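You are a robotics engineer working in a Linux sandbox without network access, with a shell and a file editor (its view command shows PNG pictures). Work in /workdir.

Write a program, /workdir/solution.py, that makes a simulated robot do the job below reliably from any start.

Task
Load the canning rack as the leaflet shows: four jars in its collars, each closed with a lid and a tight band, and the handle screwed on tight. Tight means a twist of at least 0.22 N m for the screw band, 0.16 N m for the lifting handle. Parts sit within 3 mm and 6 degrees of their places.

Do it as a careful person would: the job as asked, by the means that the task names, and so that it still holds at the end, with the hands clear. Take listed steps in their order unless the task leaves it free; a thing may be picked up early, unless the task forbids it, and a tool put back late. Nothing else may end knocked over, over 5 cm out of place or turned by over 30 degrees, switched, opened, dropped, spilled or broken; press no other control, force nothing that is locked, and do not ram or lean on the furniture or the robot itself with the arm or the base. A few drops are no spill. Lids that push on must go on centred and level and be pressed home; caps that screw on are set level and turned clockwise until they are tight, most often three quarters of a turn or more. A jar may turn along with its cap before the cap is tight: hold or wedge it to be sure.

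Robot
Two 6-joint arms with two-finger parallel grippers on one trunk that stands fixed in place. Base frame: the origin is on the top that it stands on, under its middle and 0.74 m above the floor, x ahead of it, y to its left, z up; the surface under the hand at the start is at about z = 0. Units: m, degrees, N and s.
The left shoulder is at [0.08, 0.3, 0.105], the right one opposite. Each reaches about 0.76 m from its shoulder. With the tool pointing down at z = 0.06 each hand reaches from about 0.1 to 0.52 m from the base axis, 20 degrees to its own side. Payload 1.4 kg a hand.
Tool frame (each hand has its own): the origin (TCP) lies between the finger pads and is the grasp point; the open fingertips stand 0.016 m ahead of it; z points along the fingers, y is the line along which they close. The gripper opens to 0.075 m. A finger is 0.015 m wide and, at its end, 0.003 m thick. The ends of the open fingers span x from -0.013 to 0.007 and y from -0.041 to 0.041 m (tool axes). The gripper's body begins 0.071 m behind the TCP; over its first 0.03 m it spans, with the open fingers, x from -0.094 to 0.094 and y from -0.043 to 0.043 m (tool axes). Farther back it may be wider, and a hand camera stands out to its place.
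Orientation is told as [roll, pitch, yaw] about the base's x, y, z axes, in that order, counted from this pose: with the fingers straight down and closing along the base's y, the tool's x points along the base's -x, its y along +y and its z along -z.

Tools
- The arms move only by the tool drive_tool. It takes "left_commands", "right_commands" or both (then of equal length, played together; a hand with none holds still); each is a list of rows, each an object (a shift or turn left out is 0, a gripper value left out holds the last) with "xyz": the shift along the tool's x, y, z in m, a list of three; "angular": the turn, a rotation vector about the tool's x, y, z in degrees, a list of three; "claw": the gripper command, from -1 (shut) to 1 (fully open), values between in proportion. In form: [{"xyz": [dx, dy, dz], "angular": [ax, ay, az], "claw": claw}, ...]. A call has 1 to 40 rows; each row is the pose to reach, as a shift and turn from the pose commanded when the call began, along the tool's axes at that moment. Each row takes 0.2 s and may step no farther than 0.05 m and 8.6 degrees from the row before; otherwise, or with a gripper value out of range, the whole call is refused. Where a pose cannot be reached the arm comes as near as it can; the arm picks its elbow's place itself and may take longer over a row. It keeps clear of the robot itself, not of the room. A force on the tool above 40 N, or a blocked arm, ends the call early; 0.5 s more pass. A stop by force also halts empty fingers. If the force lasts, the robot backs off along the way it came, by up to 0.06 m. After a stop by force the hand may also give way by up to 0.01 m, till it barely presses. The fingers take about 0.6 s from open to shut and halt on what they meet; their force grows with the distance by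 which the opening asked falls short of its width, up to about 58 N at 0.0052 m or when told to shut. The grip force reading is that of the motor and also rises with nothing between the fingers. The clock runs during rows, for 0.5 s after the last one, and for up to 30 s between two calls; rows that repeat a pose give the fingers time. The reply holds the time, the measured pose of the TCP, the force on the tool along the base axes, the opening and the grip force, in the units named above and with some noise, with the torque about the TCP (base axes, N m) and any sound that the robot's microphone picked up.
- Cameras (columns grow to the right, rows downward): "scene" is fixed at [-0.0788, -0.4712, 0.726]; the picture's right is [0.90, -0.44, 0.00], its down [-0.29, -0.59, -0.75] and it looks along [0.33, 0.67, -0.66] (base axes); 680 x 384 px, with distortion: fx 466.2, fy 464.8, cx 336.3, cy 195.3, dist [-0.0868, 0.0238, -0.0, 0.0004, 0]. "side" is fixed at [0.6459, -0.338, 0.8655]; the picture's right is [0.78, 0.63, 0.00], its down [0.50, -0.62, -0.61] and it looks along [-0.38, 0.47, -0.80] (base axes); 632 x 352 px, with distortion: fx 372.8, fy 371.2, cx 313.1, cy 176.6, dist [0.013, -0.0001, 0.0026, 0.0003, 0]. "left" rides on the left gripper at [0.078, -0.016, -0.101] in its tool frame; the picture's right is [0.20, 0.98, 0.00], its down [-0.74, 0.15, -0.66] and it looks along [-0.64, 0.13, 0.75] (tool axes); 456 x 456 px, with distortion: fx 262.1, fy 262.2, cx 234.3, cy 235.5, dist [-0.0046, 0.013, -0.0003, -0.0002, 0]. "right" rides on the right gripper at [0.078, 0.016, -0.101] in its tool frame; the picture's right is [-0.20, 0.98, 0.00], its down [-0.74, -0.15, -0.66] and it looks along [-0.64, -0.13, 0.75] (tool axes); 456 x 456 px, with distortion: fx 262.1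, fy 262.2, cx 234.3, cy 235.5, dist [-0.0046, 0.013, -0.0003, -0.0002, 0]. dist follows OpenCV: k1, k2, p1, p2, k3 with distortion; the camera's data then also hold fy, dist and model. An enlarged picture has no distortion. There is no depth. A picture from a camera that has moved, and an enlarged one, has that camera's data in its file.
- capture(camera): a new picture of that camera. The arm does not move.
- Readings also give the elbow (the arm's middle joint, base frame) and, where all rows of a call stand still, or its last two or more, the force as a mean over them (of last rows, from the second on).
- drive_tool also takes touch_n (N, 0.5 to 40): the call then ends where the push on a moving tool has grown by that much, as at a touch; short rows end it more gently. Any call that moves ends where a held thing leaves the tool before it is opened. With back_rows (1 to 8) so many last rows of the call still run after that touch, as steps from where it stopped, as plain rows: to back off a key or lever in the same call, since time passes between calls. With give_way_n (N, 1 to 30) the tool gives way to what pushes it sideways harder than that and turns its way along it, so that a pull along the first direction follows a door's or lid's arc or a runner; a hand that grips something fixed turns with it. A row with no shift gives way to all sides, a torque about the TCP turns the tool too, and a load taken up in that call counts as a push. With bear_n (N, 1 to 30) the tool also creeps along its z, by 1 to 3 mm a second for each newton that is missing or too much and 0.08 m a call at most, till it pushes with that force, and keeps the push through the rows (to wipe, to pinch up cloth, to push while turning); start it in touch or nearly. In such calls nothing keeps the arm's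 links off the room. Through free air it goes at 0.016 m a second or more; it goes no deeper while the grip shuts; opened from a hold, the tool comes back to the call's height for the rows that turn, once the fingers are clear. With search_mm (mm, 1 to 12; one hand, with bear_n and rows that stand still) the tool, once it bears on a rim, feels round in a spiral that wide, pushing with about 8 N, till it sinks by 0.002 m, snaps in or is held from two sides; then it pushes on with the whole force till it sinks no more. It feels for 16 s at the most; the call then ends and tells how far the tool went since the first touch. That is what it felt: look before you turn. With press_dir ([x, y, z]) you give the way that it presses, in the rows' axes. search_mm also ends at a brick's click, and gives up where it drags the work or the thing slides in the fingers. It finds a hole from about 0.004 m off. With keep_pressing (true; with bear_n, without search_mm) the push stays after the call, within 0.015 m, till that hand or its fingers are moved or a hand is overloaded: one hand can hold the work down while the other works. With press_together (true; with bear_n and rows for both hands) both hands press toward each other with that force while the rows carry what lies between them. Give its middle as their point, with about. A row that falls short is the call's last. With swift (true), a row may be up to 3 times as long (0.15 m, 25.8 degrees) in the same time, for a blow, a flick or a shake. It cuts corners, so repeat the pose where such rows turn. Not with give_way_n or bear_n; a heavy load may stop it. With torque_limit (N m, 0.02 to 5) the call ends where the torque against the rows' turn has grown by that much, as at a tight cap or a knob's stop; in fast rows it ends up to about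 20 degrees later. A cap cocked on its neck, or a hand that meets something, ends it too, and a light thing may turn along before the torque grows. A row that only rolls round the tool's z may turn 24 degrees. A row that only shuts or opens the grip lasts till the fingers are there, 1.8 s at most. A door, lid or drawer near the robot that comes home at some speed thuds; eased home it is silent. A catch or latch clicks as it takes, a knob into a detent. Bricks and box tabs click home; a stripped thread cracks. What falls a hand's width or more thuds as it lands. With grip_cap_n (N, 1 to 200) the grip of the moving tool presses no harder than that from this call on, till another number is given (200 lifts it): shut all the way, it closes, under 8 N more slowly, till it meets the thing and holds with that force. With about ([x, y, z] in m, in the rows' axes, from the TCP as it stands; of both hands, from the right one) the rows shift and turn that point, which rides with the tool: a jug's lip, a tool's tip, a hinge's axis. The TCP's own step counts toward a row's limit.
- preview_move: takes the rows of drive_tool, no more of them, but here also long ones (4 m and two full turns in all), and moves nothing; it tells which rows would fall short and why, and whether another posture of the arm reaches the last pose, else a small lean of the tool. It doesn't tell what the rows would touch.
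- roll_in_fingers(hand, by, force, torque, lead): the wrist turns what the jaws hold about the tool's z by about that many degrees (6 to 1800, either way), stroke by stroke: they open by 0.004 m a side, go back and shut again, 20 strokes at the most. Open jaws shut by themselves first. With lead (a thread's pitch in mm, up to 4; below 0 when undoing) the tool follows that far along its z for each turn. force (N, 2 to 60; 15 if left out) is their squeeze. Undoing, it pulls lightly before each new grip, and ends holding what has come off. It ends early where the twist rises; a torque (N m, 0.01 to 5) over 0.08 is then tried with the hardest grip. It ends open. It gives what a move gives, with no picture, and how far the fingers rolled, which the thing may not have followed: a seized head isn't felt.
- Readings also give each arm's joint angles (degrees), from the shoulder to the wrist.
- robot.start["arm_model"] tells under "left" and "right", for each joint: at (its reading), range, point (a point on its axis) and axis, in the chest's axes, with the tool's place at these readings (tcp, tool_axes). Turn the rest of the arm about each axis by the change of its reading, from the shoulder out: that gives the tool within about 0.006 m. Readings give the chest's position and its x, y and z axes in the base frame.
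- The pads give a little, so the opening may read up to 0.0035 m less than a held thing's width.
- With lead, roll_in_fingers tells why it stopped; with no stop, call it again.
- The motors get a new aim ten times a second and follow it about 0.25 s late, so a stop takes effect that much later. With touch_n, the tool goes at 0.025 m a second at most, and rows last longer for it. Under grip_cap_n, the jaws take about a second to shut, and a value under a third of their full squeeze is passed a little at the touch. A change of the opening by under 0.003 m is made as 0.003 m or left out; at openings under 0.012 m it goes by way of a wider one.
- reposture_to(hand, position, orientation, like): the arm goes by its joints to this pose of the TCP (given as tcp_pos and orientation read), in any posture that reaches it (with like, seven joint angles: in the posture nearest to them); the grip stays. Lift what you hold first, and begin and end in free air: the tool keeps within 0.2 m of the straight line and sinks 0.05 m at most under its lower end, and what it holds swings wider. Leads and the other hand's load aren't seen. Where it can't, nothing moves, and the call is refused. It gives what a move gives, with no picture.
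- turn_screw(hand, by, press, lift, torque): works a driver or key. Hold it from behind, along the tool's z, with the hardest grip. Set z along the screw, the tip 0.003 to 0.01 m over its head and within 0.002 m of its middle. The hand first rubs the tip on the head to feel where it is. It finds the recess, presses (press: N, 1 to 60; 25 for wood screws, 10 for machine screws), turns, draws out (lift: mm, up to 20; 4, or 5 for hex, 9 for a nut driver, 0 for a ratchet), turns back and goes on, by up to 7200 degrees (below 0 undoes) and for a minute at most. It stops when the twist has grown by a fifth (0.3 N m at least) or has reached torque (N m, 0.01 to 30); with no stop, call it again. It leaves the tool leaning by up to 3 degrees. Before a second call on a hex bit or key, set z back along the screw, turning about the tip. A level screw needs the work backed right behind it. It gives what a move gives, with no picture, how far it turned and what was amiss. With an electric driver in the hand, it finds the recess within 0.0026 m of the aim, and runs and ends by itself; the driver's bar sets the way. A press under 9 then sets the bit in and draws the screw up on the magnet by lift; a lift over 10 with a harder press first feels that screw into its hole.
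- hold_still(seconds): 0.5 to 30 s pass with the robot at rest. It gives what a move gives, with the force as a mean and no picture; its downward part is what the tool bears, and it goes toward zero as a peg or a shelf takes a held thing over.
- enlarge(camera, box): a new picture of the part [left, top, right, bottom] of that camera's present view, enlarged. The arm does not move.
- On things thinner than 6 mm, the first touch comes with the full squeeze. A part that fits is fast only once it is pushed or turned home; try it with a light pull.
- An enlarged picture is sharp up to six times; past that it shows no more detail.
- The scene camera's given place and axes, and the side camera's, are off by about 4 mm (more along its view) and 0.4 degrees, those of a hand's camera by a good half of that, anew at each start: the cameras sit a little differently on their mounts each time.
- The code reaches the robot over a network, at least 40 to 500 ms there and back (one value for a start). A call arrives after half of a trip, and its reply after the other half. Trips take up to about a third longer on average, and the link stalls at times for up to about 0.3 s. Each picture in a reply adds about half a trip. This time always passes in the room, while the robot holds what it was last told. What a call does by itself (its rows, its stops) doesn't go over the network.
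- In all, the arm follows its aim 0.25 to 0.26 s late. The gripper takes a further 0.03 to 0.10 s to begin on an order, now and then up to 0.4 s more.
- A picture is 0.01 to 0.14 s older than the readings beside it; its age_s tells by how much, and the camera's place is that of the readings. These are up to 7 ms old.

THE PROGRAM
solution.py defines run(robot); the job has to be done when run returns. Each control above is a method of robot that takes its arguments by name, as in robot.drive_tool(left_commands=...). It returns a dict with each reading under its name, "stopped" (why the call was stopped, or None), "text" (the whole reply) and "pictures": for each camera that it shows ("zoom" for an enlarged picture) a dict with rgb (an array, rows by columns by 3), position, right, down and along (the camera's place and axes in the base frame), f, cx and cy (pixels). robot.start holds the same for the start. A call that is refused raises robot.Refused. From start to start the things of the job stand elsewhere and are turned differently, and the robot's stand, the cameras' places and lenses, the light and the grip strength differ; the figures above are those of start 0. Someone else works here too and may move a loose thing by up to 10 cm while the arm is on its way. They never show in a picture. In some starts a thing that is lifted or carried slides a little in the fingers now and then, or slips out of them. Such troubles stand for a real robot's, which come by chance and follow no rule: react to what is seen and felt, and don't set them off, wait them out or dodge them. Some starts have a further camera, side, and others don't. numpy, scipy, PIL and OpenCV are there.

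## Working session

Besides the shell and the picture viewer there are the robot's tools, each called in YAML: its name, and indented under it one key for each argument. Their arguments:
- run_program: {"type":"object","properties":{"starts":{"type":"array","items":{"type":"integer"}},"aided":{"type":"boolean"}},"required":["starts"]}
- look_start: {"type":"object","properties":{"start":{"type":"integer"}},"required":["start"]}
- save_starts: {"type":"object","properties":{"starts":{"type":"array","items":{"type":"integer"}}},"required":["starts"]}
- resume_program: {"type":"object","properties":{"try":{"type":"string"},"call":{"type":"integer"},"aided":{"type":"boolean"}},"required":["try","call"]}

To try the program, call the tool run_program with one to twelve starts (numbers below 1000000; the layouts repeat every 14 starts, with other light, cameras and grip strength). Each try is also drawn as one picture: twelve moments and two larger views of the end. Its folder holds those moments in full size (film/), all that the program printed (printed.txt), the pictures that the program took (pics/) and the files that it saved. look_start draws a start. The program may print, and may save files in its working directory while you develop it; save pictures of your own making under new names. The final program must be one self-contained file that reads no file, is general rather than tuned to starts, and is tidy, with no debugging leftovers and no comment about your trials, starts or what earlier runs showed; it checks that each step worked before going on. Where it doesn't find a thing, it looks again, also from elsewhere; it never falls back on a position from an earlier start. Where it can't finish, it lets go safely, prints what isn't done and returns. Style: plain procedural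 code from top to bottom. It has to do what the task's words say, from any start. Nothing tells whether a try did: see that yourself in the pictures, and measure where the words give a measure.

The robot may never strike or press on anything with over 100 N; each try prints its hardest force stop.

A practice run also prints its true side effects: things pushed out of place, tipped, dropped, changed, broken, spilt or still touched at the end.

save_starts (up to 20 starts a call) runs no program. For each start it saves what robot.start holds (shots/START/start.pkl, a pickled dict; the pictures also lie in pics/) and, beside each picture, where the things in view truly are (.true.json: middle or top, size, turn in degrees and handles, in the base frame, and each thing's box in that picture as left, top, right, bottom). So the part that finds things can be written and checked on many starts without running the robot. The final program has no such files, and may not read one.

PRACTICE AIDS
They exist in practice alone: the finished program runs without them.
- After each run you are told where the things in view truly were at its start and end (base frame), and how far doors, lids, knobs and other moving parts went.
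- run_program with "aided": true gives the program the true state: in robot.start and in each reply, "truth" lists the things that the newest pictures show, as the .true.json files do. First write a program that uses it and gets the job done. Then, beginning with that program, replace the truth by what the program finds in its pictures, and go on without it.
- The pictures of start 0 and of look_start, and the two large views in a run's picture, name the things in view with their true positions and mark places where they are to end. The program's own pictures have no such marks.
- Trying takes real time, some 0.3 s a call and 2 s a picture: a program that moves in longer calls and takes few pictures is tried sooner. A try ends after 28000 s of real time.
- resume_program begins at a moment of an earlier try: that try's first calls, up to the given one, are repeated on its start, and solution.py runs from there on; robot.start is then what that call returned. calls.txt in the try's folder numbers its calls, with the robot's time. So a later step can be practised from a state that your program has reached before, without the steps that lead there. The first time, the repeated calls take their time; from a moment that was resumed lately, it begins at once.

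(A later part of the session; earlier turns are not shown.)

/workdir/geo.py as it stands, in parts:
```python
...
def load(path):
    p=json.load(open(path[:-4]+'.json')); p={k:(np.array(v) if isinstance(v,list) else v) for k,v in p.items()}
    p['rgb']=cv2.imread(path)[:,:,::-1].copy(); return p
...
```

```bash
cd /workdir && ls && cat mk.sh && wc -l src/*.py dev.py exp.py
```

```text
__pycache__
dev.py
exp.py
geo.py
grid0.py
kin0.py
lib0.py
mk.sh
mont.py
pics
runs
shots
show.py
solution.py
src
start0
t1.py
t10.py
t11.py
t2.py
t3.py
t4.py
t5.py
t6.py
t7.py
t8.py
t9.py
tmp
#!/bin/sh
# usage: mk.sh exp.py  -> dev build ; mk.sh -> final build
cd /workdir
if [ -n "$1" ]; then cat src/p*.py dev.py "$@" > solution.py; else cat src/p*.py > solution.py; fi
python3 -m py_compile solution.py
   36 src/p0_head.py
  107 src/p1_kin.py
  183 src/p2_vision.py
  124 src/p3_motion.py
   35 dev.py
   31 exp.py
  516 total
```

```bash
cd /workdir && cat src/p0_head.py src/p1_kin.py src/p2_vision.py
```

```text
"""Loads the canning rack as its leaflet shows: jars, lids, screw bands, then the lifting handle.

Units are metres and radians unless a name says otherwise. A pose is a pair (position, axes), the
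axes being the columns of a rotation matrix. "Read" poses are those that the motors report; all
others are true poses, got from the read ones through a calibration on the rack's hole pattern.
"""
import cv2
import numpy as np
from scipy import ndimage
from scipy.optimize import least_squares
from scipy.spatial import cKDTree
from scipy.spatial.transform import Rotation

# The robot.
HANDS = ("left", "right")
SIDE = {"left": 1, "right": -1}
BASE_X, BASE_Y = 0.06, 0.3
SHOULDER_OUT, SHOULDER_UP = 0.02, 0.105
UPPER_ARM, FOREARM, WRIST_LINK = 0.264, 0.25224, 0.0741
ELBOW_KINK = np.arctan2(0.06, 0.245)
WRIST_TO_TCP = np.array([0.044, 0.0, 0.1662])
JOINT_LOW = np.radians([-140, -88, 2, -88, -88, -118])
JOINT_HIGH = np.radians([140, 118, 175, 88, 88, 118])
TOOL_DOWN = np.diag([-1.0, 1.0, -1.0])
CAMERA_PLACE = np.array([0.0782, -0.0162, -0.1006])
CAMERA_RIGHT = np.array([0.203, 0.9792, 0.0])
CAMERA_ALONG = np.array([-0.6425, 0.1331, 0.7546])
OPENING = 0.075
UP = np.array([0.0, 0.0, 1.0])

# The rack and its parts.
HOLE_PITCH, HOLE_ROWS = 0.14 / 11, 12
PLATE_TOP, PLATE_HALF = 0.004, 0.085
COLLAR_OFFSET, COLLAR_INNER, COLLAR_OUTER, COLLAR_TOP = 0.046, 0.029, 0.032, 0.024
BOSS_RADIUS, BOSS_TOP, STUD_TOP = 0.01, 0.012, 0.023


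# ---------------------------------------------------------------- geometry and kinematics

def turn(vector):
    """The rotation matrix of a rotation vector."""
    return cv2.Rodrigues(np.array(vector, float))[0]


def turn_between(a, b):
    """The rotation vector, in base axes, that takes the axes a to the axes b."""
    return Rotation.from_matrix(b @ a.T).as_rotvec()


def unit(v):
    return v / np.linalg.norm(v, axis=-1, keepdims=True)


def wrap(angle):
    return (angle + np.pi) % (2 * np.pi) - np.pi


def at_height(point, z):
    return np.array([point[0], point[1], z])


def tool_axes(yaw, lean=0.0):
    """Fingers down and closing level; the camera looks toward yaw, and lean tips the fingers that way."""
    return turn(UP * yaw) @ turn([0, -lean, 0]) @ TOOL_DOWN


def arm_base(hand):
    return np.array([BASE_X, SIDE[hand] * BASE_Y, 0.0])


def bearing(hand, point):
    """Direction and level distance of a point from the arm's base."""
    d = point[:2] - arm_base(hand)[:2]
    return np.arctan2(d[1], d[0]), np.hypot(*d)


def forward(hand, q):
    """The TCP's pose at the joint angles q (base, shoulder, elbow, wrist pitch, wrist yaw, roll)."""
    slopes = np.array([q[1], q[1] + q[2] - ELBOW_KINK, q[1] + q[2] + q[3]])
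    lengths = np.array([UPPER_ARM, FOREARM, WRIST_LINK])
    swing = turn(UP * q[0])
    wrist = swing @ [SHOULDER_OUT + lengths @ np.sin(slopes), 0, SHOULDER_UP + lengths @ np.cos(slopes)]
    axes = swing @ turn([0, slopes[2], 0]) @ turn([q[4], 0, 0]) @ turn(UP * q[5])
    return arm_base(hand) + wrist + axes @ WRIST_TO_TCP, axes


def inverse(hand, pose):
    """Joint angles for a pose, elbow up; the elbow's is below its range where the pose is too far."""
    wrist = pose[0] - pose[1] @ WRIST_TO_TCP - arm_base(hand)
    swing = np.arctan2(wrist[1], wrist[0])
    m = turn(-UP * swing) @ pose[1]
    slope = np.arctan2(m[0, 2], m[2, 2]) % (2 * np.pi)
    out = np.hypot(wrist[0], wrist[1]) - SHOULDER_OUT - WRIST_LINK * np.sin(slope)
    up = wrist[2] - SHOULDER_UP - WRIST_LINK * np.cos(slope)
    cosine = (out ** 2 + up ** 2 - UPPER_ARM ** 2 - FOREARM ** 2) / (2 * UPPER_ARM * FOREARM)
    bend = np.arccos(np.clip(cosine, -1, 1))
    shoulder = np.arctan2(out, up) - np.arctan2(FOREARM * np.sin(bend), UPPER_ARM + FOREARM * np.cos(bend))
    elbow = bend + ELBOW_KINK if cosine < 1 else 1 - cosine
    return np.array([swing, shoulder, elbow, slope - shoulder - elbow,
                     -np.arcsin(m[1, 2]), np.arctan2(m[1, 0], m[1, 1])])


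def true_pose(hand, errors, read):
    """Where the TCP truly is at a read pose. errors: six joint offsets, the base's tilt and shift."""
    position, axes = forward(hand, inverse(hand, read) + errors[:6])
    tilt = turn([errors[6], errors[7], 0])
    return arm_base(hand) + errors[8:11] + tilt @ (position - arm_base(hand)), tilt @ axes


def joints_for(arm, pose):
    """The joint readings at which the TCP is truly at this pose."""
    hand, errors = arm["hand"], arm["errors"]
    tilt = turn([errors[6], errors[7], 0]).T
    level = arm_base(hand) + tilt @ (pose[0] - arm_base(hand) - errors[8:11]), tilt @ pose[1]
    return inverse(hand, level) - errors[:6]


def joint_room(q):
    """How far the tightest joint is from its end; a nearly stretched elbow counts as near its end."""
    return min(np.min(q - JOINT_LOW), np.min(JOINT_HIGH - q), (q[2] - ELBOW_KINK - np.radians(12)) / 2)


def camera_mount(hand, errors):
    """The hand camera's pose in the tool frame. errors[11:] are its shift and turn on the mount."""
    mirror = np.array([1, SIDE[hand], 1])
    along = unit(CAMERA_ALONG * mirror)
    down = unit(np.cross(along, CAMERA_RIGHT * mirror * SIDE[hand]))
    axes = np.stack([np.cross(down, along), down, along], 1)
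    return CAMERA_PLACE * mirror + errors[11:14], turn(errors[14:17]) @ axes


def compose(a, b):
    return a[0] + a[1] @ b[0], a[1] @ b[1]


def invert(a):
    return -a[1].T @ a[0], a[1].T


def read_pose(reply, hand):
    angles = Rotation.from_euler("xyz", reply[hand + "_orientation"], degrees=True)
    return np.array(reply[hand + "_tcp_pos"], float), angles.as_matrix() @ TOOL_DOWN


# ---------------------------------------------------------------- pictures

def make_view(picture, pose):
    """A picture together with its lens and the pose of its camera."""
    lens = np.array([[picture["f"], 0, picture["cx"]], [0, picture.get("fy", picture["f"]), picture["cy"]],
                     [0, 0, 1]], float)
    return {"rgb": np.asarray(picture["rgb"], np.float32), "lens": lens, "pose": pose,
            "dist": np.array(picture.get("dist", np.zeros(5)), float)}


def fixed_view(picture):
    axes = np.stack([picture["right"], picture["down"], picture["along"]], 1)
    return make_view(picture, (np.array(picture["position"], float), Rotation.from_matrix(axes).as_matrix()))


def project(view, points):
    """Pixel positions of points; those behind the camera or far to its side land outside the picture."""
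    local = (np.asarray(points) - view["pose"][0]) @ view["pose"][1]
    depth = np.maximum(local[..., 2], 1e-6)
    x, y = np.clip(local[..., 0] / depth, -2, 2), np.clip(local[..., 1] / depth, -2, 2)
    k1, k2, p1, p2, k3 = view["dist"]
    r2 = x * x + y * y
    gain = 1 + r2 * (k1 + r2 * (k2 + r2 * k3))
    u = x * gain + 2 * p1 * x * y + p2 * (r2 + 2 * x * x)
    v = y * gain + 2 * p2 * x * y + p1 * (r2 + 2 * y * y)
    lens = view["lens"]
    return np.stack([lens[0, 0] * u + lens[0, 2], lens[1, 1] * v + lens[1, 2]], -1)


def sight_lines(view, pixels):
    flat = cv2.undistortPoints(np.asarray(pixels, float).reshape(-1, 1, 2), view["lens"], view["dist"])
    return unit(np.c_[flat.reshape(-1, 2), np.ones(len(flat))]) @ view["pose"][1].T


def on_level(view, pixels, z):
    """Where the sight lines through pixels meet the level z."""
    lines = sight_lines(view, pixels)
    return view["pose"][0] + lines * ((z - view["pose"][0][2]) / lines[:, 2])[:, None]


def sample(image, pixels):
    """The picture's values at pixel positions given as a rows by columns by 2 array."""
    pixels = pixels.astype(np.float32)
    return cv2.remap(image, pixels[..., 0], pixels[..., 1], cv2.INTER_CUBIC, borderMode=cv2.BORDER_REPLICATE)


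def in_picture(view, pixels, border=1):
    rows, columns = view["rgb"].shape[:2]
    return np.all((pixels >= border) & (pixels <= np.array([columns, rows]) - 1 - border), -1)


def level_grid(centre, half, step):
    """Points of a level square about centre: rows run along x and columns along y."""
    ticks = np.arange(-round(half / step), round(half / step) + 1) * step
    return np.asarray(centre) + np.stack(np.broadcast_arrays(ticks[:, None], ticks[None, :], 0.0), -1)


def circle(radius, count):
    angles = np.arange(count) * 2 * np.pi / count
    return radius * np.stack([np.cos(angles), np.sin(angles), 0 * angles], 1)


# ---------------------------------------------------------------- the rack's holes

def find_holes(view, centre, half):
    """Pixel positions of dark dots of the holes' size on the level of the rack's plate."""
    step = 0.0005
    grid = level_grid(at_height(centre, PLATE_TOP), half, step)
    pixels = project(view, grid)
    grey = np.maximum(sample(view["rgb"], pixels).mean(2), 0) + 8
    shade = np.log(grey)
    smooth = cv2.GaussianBlur(shade, (0, 0), 2.2)
    blob = cv2.GaussianBlur(shade, (0, 0), 5.8) - cv2.GaussianBlur(shade, (0, 0), 2.9)
    inside = ndimage.minimum_filter(in_picture(view, pixels), 17, mode="constant")
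    inside[:10], inside[-10:], inside[:, :10], inside[:, -10:] = False, False, False, False
    ring = np.round(circle(8.5, 12)).astype(int)
    down, across = np.mgrid[-7:8, -7:8]
    dots = []
    for row, column in zip(*np.nonzero((blob == ndimage.maximum_filter(blob, 9)) & (blob > 0.05) & inside)):
        around = np.sort(smooth[row + ring[:, 0], column + ring[:, 1]])
        if around[0] - smooth[row, column] < 0.3:
            continue
        light, dark = np.exp(around[3]), np.exp(smooth[row, column])
        patch = grey[row - 7:row + 8, column - 7:column + 8]
        weight = np.clip(0.75 - (patch - dark) / (light - dark), 0, 0.5) * (np.hypot(down, across) < 7.2)
        shift = np.array([(weight * down).sum(), (weight * across).sum(), 0]) / weight.sum()
        dots.append(grid[row, column] + shift * step)
    return project(view, np.array(dots).reshape(-1, 3))


def grow_lattice(points, seed, side):
    """Number the points that lie on the square lattice through seed with this side, growing outward."""
    mapping = np.array([[side[0], -side[1], seed[0]], [side[1], side[0], seed[1]], [0, 0, 1]])
    for reach, slack in ((1.5, 0.2), (2.5, 0.2), (4, 0.2), (6, 0.2), (9, 0.17), (16, 0.14), (16, 0.1)):
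        exact = cv2.perspectiveTransform(points[None], np.linalg.inv(mapping))[0]
        index = np.round(exact)
        good = (np.hypot(*(exact - index).T) < slack) & (np.hypot(*index.T) < reach)
        design = np.c_[index[good], np.ones(good.sum())]
        if good.sum() < 3 or np.linalg.matrix_rank(design) < 3:
            return np.zeros(len(points), bool), index
        mapping = np.vstack([np.linalg.lstsq(design, points[good], rcond=None)[0].T, [0, 0, 1]])
        if good.sum() >= 14 and np.linalg.svd(index[good] - index[good].mean(0))[1][1] > 4:
            mapping = cv2.findHomography(index[good], points[good])[0]
        if mapping is None or abs(np.linalg.det(mapping)) < 1e-9:
            return np.zeros(len(points), bool), index
    return good, index


def hole_is_hidden(places, eye):
    """Whether holes (in the rack's frame) are missing or hidden from the eye by the boss or a collar."""
    hidden = (np.abs(places[:, :2]).max(1) > HOLE_PITCH * HOLE_ROWS / 2) | (np.hypot(*places[:, :2].T) < BOSS_RADIUS)
    at_rim = places + (eye - places) * (COLLAR_TOP - PLATE_TOP) / (eye[2] - PLATE_TOP)
    for collar in collar_places((np.zeros(3), np.eye(3))):
        foot, rim = np.hypot(*(places - collar)[:, :2].T), np.hypot(*(at_rim - collar)[:, :2].T)
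        hidden |= (np.minimum(foot, rim) < COLLAR_OUTER) & (np.maximum(foot, rim) > COLLAR_INNER)
    return hidden


def collar_places(rack):
    corners = np.array([[1, 1, 0], [-1, 1, 0], [-1, -1, 0], [1, -1, 0]]) * COLLAR_OFFSET
    return rack[0] + corners @ rack[1].T


def solve_camera(view, points, pixels, guess):
    """The camera pose that sees points at pixels, and the median error in pixels."""
    shift, axes = invert(guess)
    spin, shift = cv2.Rodrigues(axes)[0], shift.reshape(3, 1).copy()
    keep = np.ones(len(points), bool)
    for _ in range(3):
        _, spin, shift = cv2.solvePnP(points[keep], pixels[keep], view["lens"], view["dist"], spin, shift, True)
        pose = invert((shift.ravel(), turn(spin.ravel())))
        error = np.hypot(*(project({**view, "pose": pose}, points) - pixels).T)
        keep = error < max(3 * np.median(error), 0.15)
    return pose, np.median(error)


def sight_rack(view, centre, half=0.13, known=None):
    """The rack's pose as this view has it, from the holes near centre; None if they do not tell.

    The pose has all six freedoms, so that it shows the error of the camera's pose as well. A known
    earlier pose settles which of the four like sides is which, and a count of the rows left in doubt.
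    """
    pixels = find_holes(view, centre, half)
    if len(pixels) < 10:
        return None
    points = on_level(view, pixels, PLATE_TOP)[:, :2]
    gaps, near = cKDTree(points).query(points, 4)
    misfit = np.abs(gaps[:, 1:3] / HOLE_PITCH - 1).max(1)
    seeds = np.argsort(misfit + 0.1 * np.abs(gaps[:, 3] / HOLE_PITCH - 1))[:12]
    good, index = max((grow_lattice(points, points[k], points[near[k, 1]] - points[k]) for k in seeds),
                      key=lambda fit: fit[0].sum())
    if good.sum() < 10:
        return None
    points, pixels = points[good], pixels[good]
    lattice = np.c_[index[good] * HOLE_PITCH, np.full(len(points), PLATE_TOP)]
    affine = np.linalg.lstsq(np.c_[lattice[:, :2], np.ones(len(points))], points, rcond=None)[0]
    rough = at_height(affine[2], 0), turn(UP * np.arctan2(affine[0, 1], affine[0, 0]))
    eye, error = solve_camera(view, lattice, pixels, compose(invert(rough), view["pose"]))
    found = compose(view["pose"], invert(eye))
    if error > 0.6 or found[1][2, 2] < np.cos(np.radians(12)) or abs(found[0][2]) > 0.04:
        return None
    choices = []
    for i in np.arange(-HOLE_ROWS, HOLE_ROWS) + 0.5:
        for j in np.arange(-HOLE_ROWS, HOLE_ROWS) + 0.5:
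            middle = np.array([i, j, 0]) * HOLE_PITCH
            if (np.abs(lattice - middle).max(1) > HOLE_PITCH * HOLE_ROWS / 2).sum() > 3:
                continue
            place = found[0] + found[1] @ middle
            misses = hole_is_hidden(lattice - middle, eye[0] - middle).sum()
            moved = known is None or np.hypot(*(place - known[0])[:2]) > HOLE_PITCH / 2
            choices.append((misses + 3.5 * moved, misses, place))
    choices.sort(key=lambda choice: choice[0])
    if not choices or choices[0][1] > 0.15 * len(lattice) or (choices[1:] and choices[1][0] - choices[0][0] < 3):
        return None
    quarters = [found[1] @ turn(UP * k * np.pi / 2) for k in range(4)]
    axes = max(quarters, key=lambda m: m[:, 0] @ (np.eye(3) if known is None else known[1])[:, 0])
    return {"pose": (choices[0][2], axes), "holes": len(lattice)}


def levelled(pose):
    return at_height(pose[0], 0), turn(UP * np.arctan2(pose[1][1, 0] - pose[1][0, 1], pose[1][0, 0] + pose[1][1, 1]))
```

```bash
cd /workdir && cat src/p3_motion.py dev.py exp.py
```

```text
# ---------------------------------------------------------------- moving and looking

def make_arm(robot, hand):
    return {"robot": robot, "hand": hand, "errors": np.zeros(17), "reply": robot.start}


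def reading(arm, name):
    return arm["reply"][arm["hand"] + "_" + name]


def tcp_pose(arm):
    return true_pose(arm["hand"], arm["errors"], read_pose(arm["reply"], arm["hand"]))


def joints_now(arm):
    return inverse(arm["hand"], read_pose(arm["reply"], arm["hand"]))


def drive(arm, rows, **options):
    arm["reply"] = arm["robot"].drive_tool(**{arm["hand"] + "_commands": rows}, **options)
    return arm["reply"]["stopped"]


def row_to(start, pose):
    """The drive_tool row that leads from one pose to another."""
    return {"xyz": ((pose[0] - start[0]) @ start[1]).tolist(),
            "angular": np.degrees(turn_between(start[1], pose[1]) @ start[1]).tolist()}


def joint_path(corners, step=np.radians(2)):
    path = [corners[0]]
    for a, b in zip(corners, corners[1:]):
        path.extend(np.linspace(a, b, int(np.abs(b - a).max() / step) + 2)[1:])


def follow(arm, corners, stride=0.04, claw=None, **options):
    """Move through these joint angles, easing in and out. Returns why it stopped, or None."""
    path = joint_path([joints_now(arm)] + list(corners))
    poses = [forward(arm["hand"], q) for q in path]
    steps = [max(np.linalg.norm(b[0] - a[0]) / stride, np.linalg.norm(turn_between(a[1], b[1])) / np.radians(7.8))
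             for a, b in zip(poses, poses[1:])]
    progress = np.r_[0, np.cumsum(steps)]
    ease = min(0.5, progress[-1] / 3)
    marks = np.r_[np.linspace(ease, progress[-1] - ease, int(progress[-1] - 2 * ease) + 2), progress[-1]]
    poses = [forward(arm["hand"], [np.interp(mark, progress, angle) for angle in path.T]) for mark in marks]
    start = forward(arm["hand"], path[0])
    while poses:
        batch, poses = poses[:40], poses[40:]
        rows = [row_to(start, pose) for pose in batch]
        stopped = drive(arm, rows if claw is None else [{**row, "claw": claw} for row in rows], **options)
        if stopped:
            return stopped
        start = batch[-1]
    return None


def slide(arm, pose, stride=0.02, **options):
    """Move in a straight line to a pose near by. Returns why it stopped, or None."""
    start = tcp_pose(arm)
    spin = turn_between(start[1], pose[1])
    parts = np.linspace(0, 1, int(np.linalg.norm(pose[0] - start[0]) / 0.02) + 2)[1:]
    corners = [joints_for(arm, (start[0] + part * (pose[0] - start[0]), turn(part * spin) @ start[1])) for part in parts]
    return follow(arm, corners, stride, **options)


def settle(arm, pose, within=0.0007, tries=4):
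    """Work the joints' friction out until the TCP rests at the pose; returns the distance left."""
    aim = forward(arm["hand"], joints_for(arm, pose))
    for attempt in range(tries + 1):
        now = read_pose(arm["reply"], arm["hand"])
        gap, twist = np.linalg.norm(aim[0] - now[0]), np.linalg.norm(turn_between(now[1], aim[1]))
        if attempt == tries or (gap < within and twist < np.radians(0.6)):
            return gap
        if gap > 0.01 or twist > np.radians(4):
            slide(arm, pose)
        else:
            part = 1 if gap > 0.0025 else 0.7
            drive(arm, [{name: [part * value for value in values] for name, values in row_to(now, aim).items()}] * 2)


def set_fingers(arm, opening, **options):
    drive(arm, [{"claw": float(np.clip(2 * opening / OPENING - 1, -1, 1))}] * 2, **options)


def camera_pose(arm):
    return compose(tcp_pose(arm), camera_mount(arm["hand"], arm["errors"]))


def look(arm, box=None):
    """A new view from the hand's camera, of the whole picture or of an enlarged box."""
    robot, hand = arm["robot"], arm["hand"]
    if box is None:
        picture = robot.capture(camera=hand)["pictures"][hand]
    else:
        picture = robot.enlarge(camera=hand, box=[int(value) for value in box])["pictures"]["zoom"]
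    return make_view(picture, camera_pose(arm))


# ---------------------------------------------------------------- calibration

ERROR_SPREAD = np.r_[[np.radians(1.5)] * 6, [np.radians(0.4)] * 2, [0.002] * 3, [0.0025] * 3, [np.radians(0.2)] * 3]


def fit_errors(hand, sightings, rack, rack_spread, tips=None):
    """The arm's errors and the rack's pose that best explain the sightings (read pose, rack in the camera)."""
    def rack_at(values):
        return rack[0] + [values[17], values[18], 0], turn(UP * values[19]) @ rack[1]

    def misfit(values):
        mount, terms = camera_mount(hand, values), [values[:17] / ERROR_SPREAD, values[17:] / rack_spread]
        for read, seen in sightings:
            camera = compose(true_pose(hand, values, read), mount)
            wanted = compose(rack_at(values), invert(seen))
            terms.append((compose(camera, seen)[0] - rack_at(values)[0]) / 0.0006)
            terms.append(turn_between(camera[1], wanted[1]) / np.radians(0.2))
        if tips is not None:
            terms.append((compose(mount, (tips, np.eye(3)))[0] - FINGERTIPS) / 0.0005)
        return np.concatenate(terms)

    fit = least_squares(misfit, np.zeros(20), x_scale=np.r_[ERROR_SPREAD, rack_spread], loss="soft_l1", f_scale=2)
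    return fit.x[:17], rack_at(fit.x), np.sqrt(np.mean(fit.fun[20:] ** 2))


import pickle, time, os
np.set_printoptions(suppress=True,linewidth=200,precision=2)
_LOG=open('log.txt','a')
def log(*a):
    print(*a,file=_LOG,flush=True)
SAVE={}
def keep(name,view,**kw):
    v=dict(view); v['rgb']=v['rgb'].astype(np.uint8); v.update(kw); SAVE[name]=v; pickle.dump(SAVE,open('out.pkl','wb'))
def truth(reply,name):
    return [t for t in reply['truth'] if t['name']==name]
def near(reply,name,p):
    return min(truth(reply,name),key=lambda t:np.linalg.norm(np.array(t['centre'])[:2]-np.array(p)[:2]))
def status(arm,tag=''):
    r=arm['reply']; h=arm['hand']; p,R=tcp_pose(arm)
    log(tag,'t',r['time_s'],'tcp',p*1000,'tilt',np.degrees(R[:2,2]),'F',r[h+'_contact_force'],'M',r[h+'_moment'],'w',r[h+'_gripper_width'],'g',r[h+'_grasp_force'],r['stopped'],{k:v for k,v in r.items() if not k.startswith(('left','right','chest')) and k not in('text','truth','pictures','stopped','time_s')})
def tell(reply,name,p):
    t=near(reply,name,p); log('   TRUTH',name,t['centre'],'yaw',t['yaw'],'tilt',t['tilt'],{k:v for k,v in t.items() if k not in('name','centre','size','yaw','tilt','foot_top_z')}); return t
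def zoom_scene(robot,X,w,name,cam='scene',start=None):
    v=fixed_view((start or robot.start)['pictures'][cam]); u=project(v,np.array(X,float)); 
    r=robot.enlarge(camera=cam,box=[int(u[0]-w),int(u[1]-w),int(u[0]+w),int(u[1]+w)]); keep(name,fixed_view(r['pictures']['zoom'])); return r
def hover(arm,p,roll=0,lean=0):
    p=np.array(p,float); return p,tool_axes(bearing(arm['hand'],p)[0]+np.radians(roll),np.radians(lean))
def goto(arm,pose,**k):
    q=joints_for(arm,pose); assert joint_room(q)>0,(pose,np.degrees(q)); s=follow(arm,[q],**k); assert not s,s
def calib(arm,rack):
    S=[]
    for roll,lean,z,back in ((0,5,0.11,0),(-80,0,0.1,0),(0,25,0.12,0.05),(80,0,0.1,0),(0,0,0.09,0.04)):
        p,R=hover(arm,at_height(rack[0],z),roll,lean); p=p+back*R[:,0]*[1,1,0]
        goto(arm,(p,R)); drive(arm,[{}]); v=look(arm); x=sight_rack(v,rack[0])
        pose=x['pose']; pose=(pose[0],max([pose[1]@turn(UP*k*np.pi/2) for k in range(4)],key=lambda m:m[:,0]@rack[1][:,0]))
        S.append((read_pose(arm['reply'],arm['hand']),compose(invert(v['pose']),pose)))
    arm['errors'],rack,e=fit_errors(arm['hand'],S,rack,np.array([0.0004,0.0004,0.005]))
    log('errors',np.degrees(arm['errors'][:8]),arm['errors'][8:14]*1000,np.degrees(arm['errors'][14:]),rack[0]*1000,e)
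    return rack
def run(robot):
    L=make_arm(robot,'left'); t=truth(robot.start,'canning rack')[0]
    rack=(at_height(t['centre'],0),turn(UP*np.radians(t['yaw'])))
    rack=calib(L,rack); pickle.dump((L['errors'],rack),open('cal.pkl','wb'))
    keep('tips',look(L,[130,100,340,310]))
    jars=sorted(truth(robot.start,'currant jelly jar'),key=lambda t:bearing('left',np.array(t['centre']))[1])
    cols=sorted(collar_places(rack),key=lambda c:-bearing('left',c)[1])
    for k,jar in enumerate(jars[:2]):
        c=np.array(jar['centre'])
        goto(L,hover(L,at_height(c,0.11),0,5)); c=np.array(tell(robot.capture(camera='scene'),'currant jelly jar',c)['centre'])
        P=hover(L,at_height(c,0.095),0,5); goto(L,P); settle(L,P); keep(f'jar{k}a',look(L),c=c)
        G=(at_height(c,0.045),P[1]); slide(L,G); settle(L,G); status(L,'at jar'); keep(f'jar{k}b',look(L),c=c)
        set_fingers(L,0,grip_cap_n=25); status(L,'gripped'); tell(robot.capture(camera='scene'),'currant jelly jar',c)
        slide(L,(at_height(c,0.125),P[1])); status(L,'lifted'); 
        D=hover(L,at_height(cols[k],0.125),0,5); goto(L,D); D=(at_height(cols[k],0.075),D[1]); slide(L,D); settle(L,D); status(L,'over')
        v=look(L); keep(f'jar{k}c',v,c=cols[k]); x=sight_rack(v,rack[0],known=rack); log(x and (x['pose'][0]*1000,np.degrees(turn_between(rack[1],x['pose'][1])),x['holes'])); log(cols[k]*1000); tell(robot.capture(camera='scene'),'currant jelly jar',cols[k])
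        slide(L,(at_height(cols[k],0.042),D[1]),stride=0.005,touch_n=6); status(L,'down'); print(L['reply']['text']); tell(robot.capture(camera='scene'),'currant jelly jar',cols[k])
        set_fingers(L,0.075); status(L,'open'); slide(L,(at_height(cols[k],0.11),D[1])); keep(f'jar{k}d',look(L),c=cols[k]);tell(robot.capture(camera='scene'),'currant jelly jar',cols[k])
    lids=sorted(truth(robot.start,'sealing lid'),key=lambda t:bearing('left',np.array(t['centre']))[1])
    for k,lid in enumerate(lids[:2]):
        c=np.array(lid['centre'])
        goto(L,hover(L,at_height(c,0.11),0,0)); c=np.array(tell(robot.capture(camera='scene'),'sealing lid',c)['centre'])
        P=hover(L,at_height(c,0.055),0,0); goto(L,P); settle(L,P); keep(f'lid{k}a',look(L,[130,70,340,280]),c=c)
        G=(at_height(c,0.033),P[1]); slide(L,G,claw=0.7); settle(L,G); status(L,'at lid'); keep(f'lid{k}b',look(L,[130,70,340,280]),c=c)
        set_fingers(L,0,grip_cap_n=12); status(L,'gripped'); tell(robot.capture(camera='scene'),'sealing lid',c)
        slide(L,(at_height(c,0.11),P[1])); status(L,'lifted'); 
        D=hover(L,at_height(cols[k],0.11),0,0); goto(L,D); D=(at_height(cols[k],0.087),D[1]); slide(L,D); settle(L,D); status(L,'over')
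        v=look(L,[130,70,340,280]); keep(f'lid{k}c',v,c=cols[k]); tell(robot.capture(camera='scene'),'sealing lid',cols[k])
        slide(L,(at_height(cols[k],0.068),D[1]),stride=0.004,touch_n=4); status(L,'down'); tell(robot.capture(camera='scene'),'sealing lid',cols[k])
        set_fingers(L,0.065); status(L,'open'); slide(L,(at_height(cols[k],0.11),D[1]),claw=1); keep(f'lid{k}d',look(L,[130,70,340,280]),c=cols[k]);tell(robot.capture(camera='scene'),'sealing lid',cols[k])
    zoom_scene(robot,at_height(rack[0],0.04),40,'end')
```

```bash
cd /workdir && ls runs runs/007_start3 && cat runs/007_start3/calls.txt | cut -c1-150 | tail -60 && cat runs/007_start3/log.txt | cut -c1-260 | tail -30; python3 -c "
import pickle
s=pickle.load(open('shots/3/start.pkl','rb'))
print(s.keys())
import json,glob
for f in glob.glob('shots/3/pics/*scene*.true.json'):
    for t in json.load(open(f))['things'] if isinstance(json.load(open(f)),dict) else json.load(open(f)): print(t)
"
```

```text
runs:
002_start3
003_start0
004_start13
004_start27
005_start0
007_start3

runs/007_start3:
cal.pkl
calls.txt
film
film.png
log.txt
out.pkl
pics
printed.txt
solution.py
36 43.5 s drive_tool
37 43.7 s capture
38 44.0 s capture
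39 46.5 s drive_tool
40 46.6 s capture
41 47.9 s drive_tool
42 49.6 s drive_tool
43 49.7 s capture
44 49.9 s capture
45 52.6 s drive_tool
46 52.8 s capture
47 54.1 s drive_tool
48 55.1 s drive_tool
49 56.2 s drive_tool
50 56.3 s capture
51 57.9 s drive_tool
52 58.9 s drive_tool
53 60.0 s drive_tool
54 61.0 s drive_tool
55 62.1 s drive_tool
56 62.2 s capture
57 64.3 s drive_tool
58 64.5 s capture
59 66.2 s drive_tool
60 68.2 s drive_tool
61 69.7 s drive_tool
62 69.8 s capture
63 70.2 s capture
64 72.6 s drive_tool
65 72.8 s capture
66 74.1 s drive_tool
67 75.7 s drive_tool
68 75.8 s capture
69 76.1 s capture
70 78.4 s drive_tool
71 78.5 s capture
72 79.9 s drive_tool
73 80.9 s drive_tool
74 81.9 s drive_tool
75 83.0 s drive_tool
76 84.0 s drive_tool
77 84.2 s enlarge
78 85.5 s drive_tool
79 85.6 s enlarge
80 87.9 s drive_tool
81 88.1 s capture
82 89.8 s drive_tool
83 92.7 s drive_tool
84 93.9 s drive_tool
85 95.0 s drive_tool
86 96.0 s drive_tool
87 97.0 s drive_tool
88 97.2 s enlarge
89 97.4 s capture
90 98.8 s drive_tool
91 99.0 s capture
92 100.3 s drive_tool
93 101.6 s drive_tool
94 101.7 s enlarge
95 101.9 s capture
[290.31 191.34   0.  ]
   TRUTH currant jelly jar [0.29, 0.191, 0.063] yaw 4.0 tilt 1 {}
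down t 46.5 tcp [290.58 191.2   47.38] tilt [ 4.74 -2.2 ] F [-0.3, 0.8, -2.4] M [0.06, 0.01, 0.01] w 0.0554 g 20.8 stopped in row 8 (left hand): the force on the tool changed by as much as was asked; the commanded pose now lies on the row's line, as far along 
   TRUTH currant jelly jar [0.29, 0.191, 0.036] yaw 4.0 tilt 0 {}
open t 47.9 tcp [290.18 190.48  47.48] tilt [ 4.73 -2.21] F [0.6, -0.1, 0.6] M [-0.02, -0.04, -0.03] w 0.0751 g 0.0 None {}
   TRUTH currant jelly jar [0.29, 0.191, 0.036] yaw 4.0 tilt 0 {}
   TRUTH currant jelly jar [0.379, 0.49, 0.032] yaw 96.0 tilt 0 {}
at jar t 62.1 tcp [379.   489.47  44.32] tilt [4.33 2.61] F [0.1, 0.0, -0.8] M [0.01, 0.01, 0.02] w 0.0751 g 0.1 None {}
gripped t 64.3 tcp [379.09 490.37  45.23] tilt [4.28 2.7 ] F [0.2, 0.0, -0.8] M [0.01, 0.0, 0.0] w 0.0556 g 20.8 None {}
   TRUTH currant jelly jar [0.379, 0.49, 0.032] yaw 96.0 tilt 0 {}
lifted t 66.2 tcp [382.14 490.85 123.17] tilt [4.37 2.74] F [-4.0, -1.8, -4.2] M [0.01, -0.05, -0.05] w 0.0556 g 20.8 None {}
over t 69.7 tcp [304.49 281.71  75.27] tilt [ 5.24 -0.58] F [-0.4, 0.0, -1.0] M [-0.01, 0.01, -0.04] w 0.0556 g 20.4 None {}
(array([252.01, 243.77,   0.58]), array([ 0.2 , -0.01, -0.04]), 38)
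[304.75 282.2    0.  ]
   TRUTH currant jelly jar [0.304, 0.282, 0.064] yaw 61.0 tilt 0 {}
down t 72.6 tcp [304.63 282.06  46.59] tilt [ 5.15 -0.55] F [-0.2, 0.5, 1.5] M [-0.02, 0.07, 0.04] w 0.0556 g 21.0 stopped in row 8 (left hand): the force on the tool changed by as much as was asked; the commanded pose now lies on the row's line, as far along 
   TRUTH currant jelly jar [0.305, 0.282, 0.036] yaw 61.0 tilt 0 {}
open t 74.1 tcp [304.34 282.14  46.38] tilt [ 4.91 -0.13] F [0.6, 1.2, 0.3] M [-0.01, 0.02, -0.02] w 0.0745 g 0.0 None {}
   TRUTH currant jelly jar [0.305, 0.282, 0.036] yaw 61.0 tilt 0 {}
   TRUTH sealing lid [0.284, 0.534, 0.026] yaw -100.0 tilt 0 {}
at lid t 85.5 tcp [283.63 534.01  33.43] tilt [ 0.03 -0.1 ] F [0.2, 0.3, 1.1] M [-0.02, 0.04, 0.0] w 0.064 g 0.1 None {}
gripped t 87.9 tcp [283.93 533.92  32.63] tilt [ 0.24 -0.18] F [-1.6, -1.0, 0.4] M [0.02, -0.03, 0.05] w 0.0454 g 12.2 None {}
   TRUTH sealing lid [0.285, 0.534, 0.026] yaw -100.0 tilt 0 {}
lifted t 89.8 tcp [285.37 534.52 107.3 ] tilt [ 0.1  -0.31] F [-0.9, 0.3, -2.4] M [0.03, -0.02, 0.0] w 0.0454 g 12.2 None {}
over t 97.0 tcp [290.14 191.85  87.28] tilt [ 0.09 -0.1 ] F [-1.7, 0.0, -0.8] M [-0.01, 0.01, -0.01] w 0.0454 g 12.6 None {}
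   TRUTH sealing lid [0.29, 0.19, 0.084] yaw -171.0 tilt 1 {}
down t 98.8 tcp [289.57 192.05  83.47] tilt [ 0.09 -0.1 ] F [-0.4, 0.3, -0.4] M [-0.01, 0.04, -0.02] w 0.0454 g 12.0 stopped in row 4 (left hand): the force on the tool changed by as much as was asked; the commanded pose now lies on the row's line, as far alon
   TRUTH sealing lid [0.29, 0.191, 0.08] yaw -171.0 tilt 1 {}
open t 100.3 tcp [289.47 192.04  83.58] tilt [ 0.13 -0.01] F [-0.5, -0.3, 0.8] M [0.0, 0.03, -0.03] w 0.0653 g 0.1 None {}
   TRUTH sealing lid [0.29, 0.191, 0.068] yaw -171.0 tilt 0 {}
dict_keys(['stopped', 'text', 'time_s', 'left_tcp_pos', 'left_orientation', 'left_contact_force', 'left_moment', 'left_gripper_width', 'left_grasp_force', 'left_joint angles', 'left_elbow', 'right_tcp_pos', 'right_orientation', 'right_contact_force', 'right_moment', 'right_gripper_width', 'right_grasp_force', 'right_joint angles', 'right_elbow', 'chest position', 'chest axes', 'pictures', 'arm_model'])
{'name': 'canning rack', 'centre': [0.252, 0.244, 0.012], 'size': [0.17, 0.17, 0.024], 'yaw': -99.0, 'tilt': 0, 'foot_top_z': [0.0, 0.024], 'box': [280, 178, 368, 248]}
{'name': 'currant jelly jar', 'centre': [0.379, 0.49, 0.032], 'size': [0.056, 0.056, 0.064], 'yaw': 96.0, 'tilt': 0, 'foot_top_z': [0.0, 0.064], 'box': [302, 115, 322, 143]}
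{'name': 'sealing lid', 'centre': [0.298, 0.616, 0.026], 'size': [0.047, 0.047, 0.004], 'yaw': -100.0, 'tilt': 0, 'foot_top_z': [0.024, 0.028], 'box': [257, 112, 273, 123]}
{'name': 'currant jelly jar', 'centre': [0.433, 0.371, 0.032], 'size': [0.056, 0.056, 0.064], 'yaw': 42.0, 'tilt': 0, 'foot_top_z': [0.0, 0.064], 'box': [342, 130, 364, 160]}
{'name': 'sealing lid', 'centre': [0.284, 0.534, 0.026], 'size': [0.047, 0.047, 0.004], 'yaw': -100.0, 'tilt': 0, 'foot_top_z': [0.024, 0.028], 'box': [266, 129, 283, 141]}
{'name': 'currant jelly jar', 'centre': [0.251, 0.07, 0.032], 'size': [0.056, 0.056, 0.064], 'yaw': -21.0, 'tilt': 0, 'foot_top_z': [0.0, 0.064], 'box': [353, 237, 379, 272]}
{'name': 'sealing lid', 'centre': [0.289, -0.037, 0.026], 'size': [0.047, 0.047, 0.004], 'yaw': -102.0, 'tilt': 0, 'foot_top_z': [0.024, 0.028], 'box': [399, 272, 423, 292]}
{'name': 'currant jelly jar', 'centre': [0.416, -0.001, 0.032], 'size': [0.056, 0.056, 0.064], 'yaw': 117.0, 'tilt': 0, 'foot_top_z': [0.0, 0.064], 'box': [430, 224, 458, 259]}
{'name': 'sealing lid', 'centre': [0.272, -0.119, 0.026], 'size': [0.047, 0.047, 0.004], 'yaw': -102.0, 'tilt': 0, 'foot_top_z': [0.024, 0.028], 'box': [419, 304, 443, 327]}
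{'name': 'lifting handle', 'centre': [0.471, 0.271, 0.012], 'size': [0.03, 0.03, 0.11], 'yaw': 113.0, 'tilt': 86, 'foot_top_z': [-0.009, 0.034], 'box': [378, 151, 394, 183]}
{'name': 'screw band', 'centre': [0.47, 0.543, 0.007], 'size': [0.054, 0.054, 0.014], 'yaw': -98.0, 'tilt': 0, 'foot_top_z': [0.0, 0.014], 'box': [320, 108, 338, 123]}
{'name': 'screw band', 'centre': [0.266, 0.442, 0.007], 'size': [0.054, 0.054, 0.014], 'yaw': -2.0, 'tilt': 0, 'foot_top_z': [0.0, 0.014], 'box': [276, 153, 297, 170]}
{'name': 'screw band', 'centre': [0.145, 0.022, 0.007], 'size': [0.054, 0.054, 0.014], 'yaw': -173.0, 'tilt': 0, 'foot_top_z': [0.0, 0.014], 'box': [325, 288, 351, 314]}
{'name': 'screw band', 'centre': [0.35, -0.217, 0.007], 'size': [0.054, 0.054, 0.014], 'yaw': -132.0, 'tilt': 0, 'foot_top_z': [0.0, 0.014], 'box': [478, 331, 484, 340]}
{'name': 'lid stand', 'centre': [0.291, 0.575, 0.012], 'size': [0.144, 0.056, 0.024], 'yaw': -100.0, 'tilt': 0, 'foot_top_z': [0.0, 0.024], 'box': [254, 118, 289, 151]}
{'name': 'enamel canning pot', 'centre': [0.585, -0.25, 0.083], 'size': [0.248, 0.242, 0.165], 'yaw': -90.0, 'tilt': 0, 'foot_top_z': [0.0, 0.165], 'box': [521, 196, 681, 342]}
```

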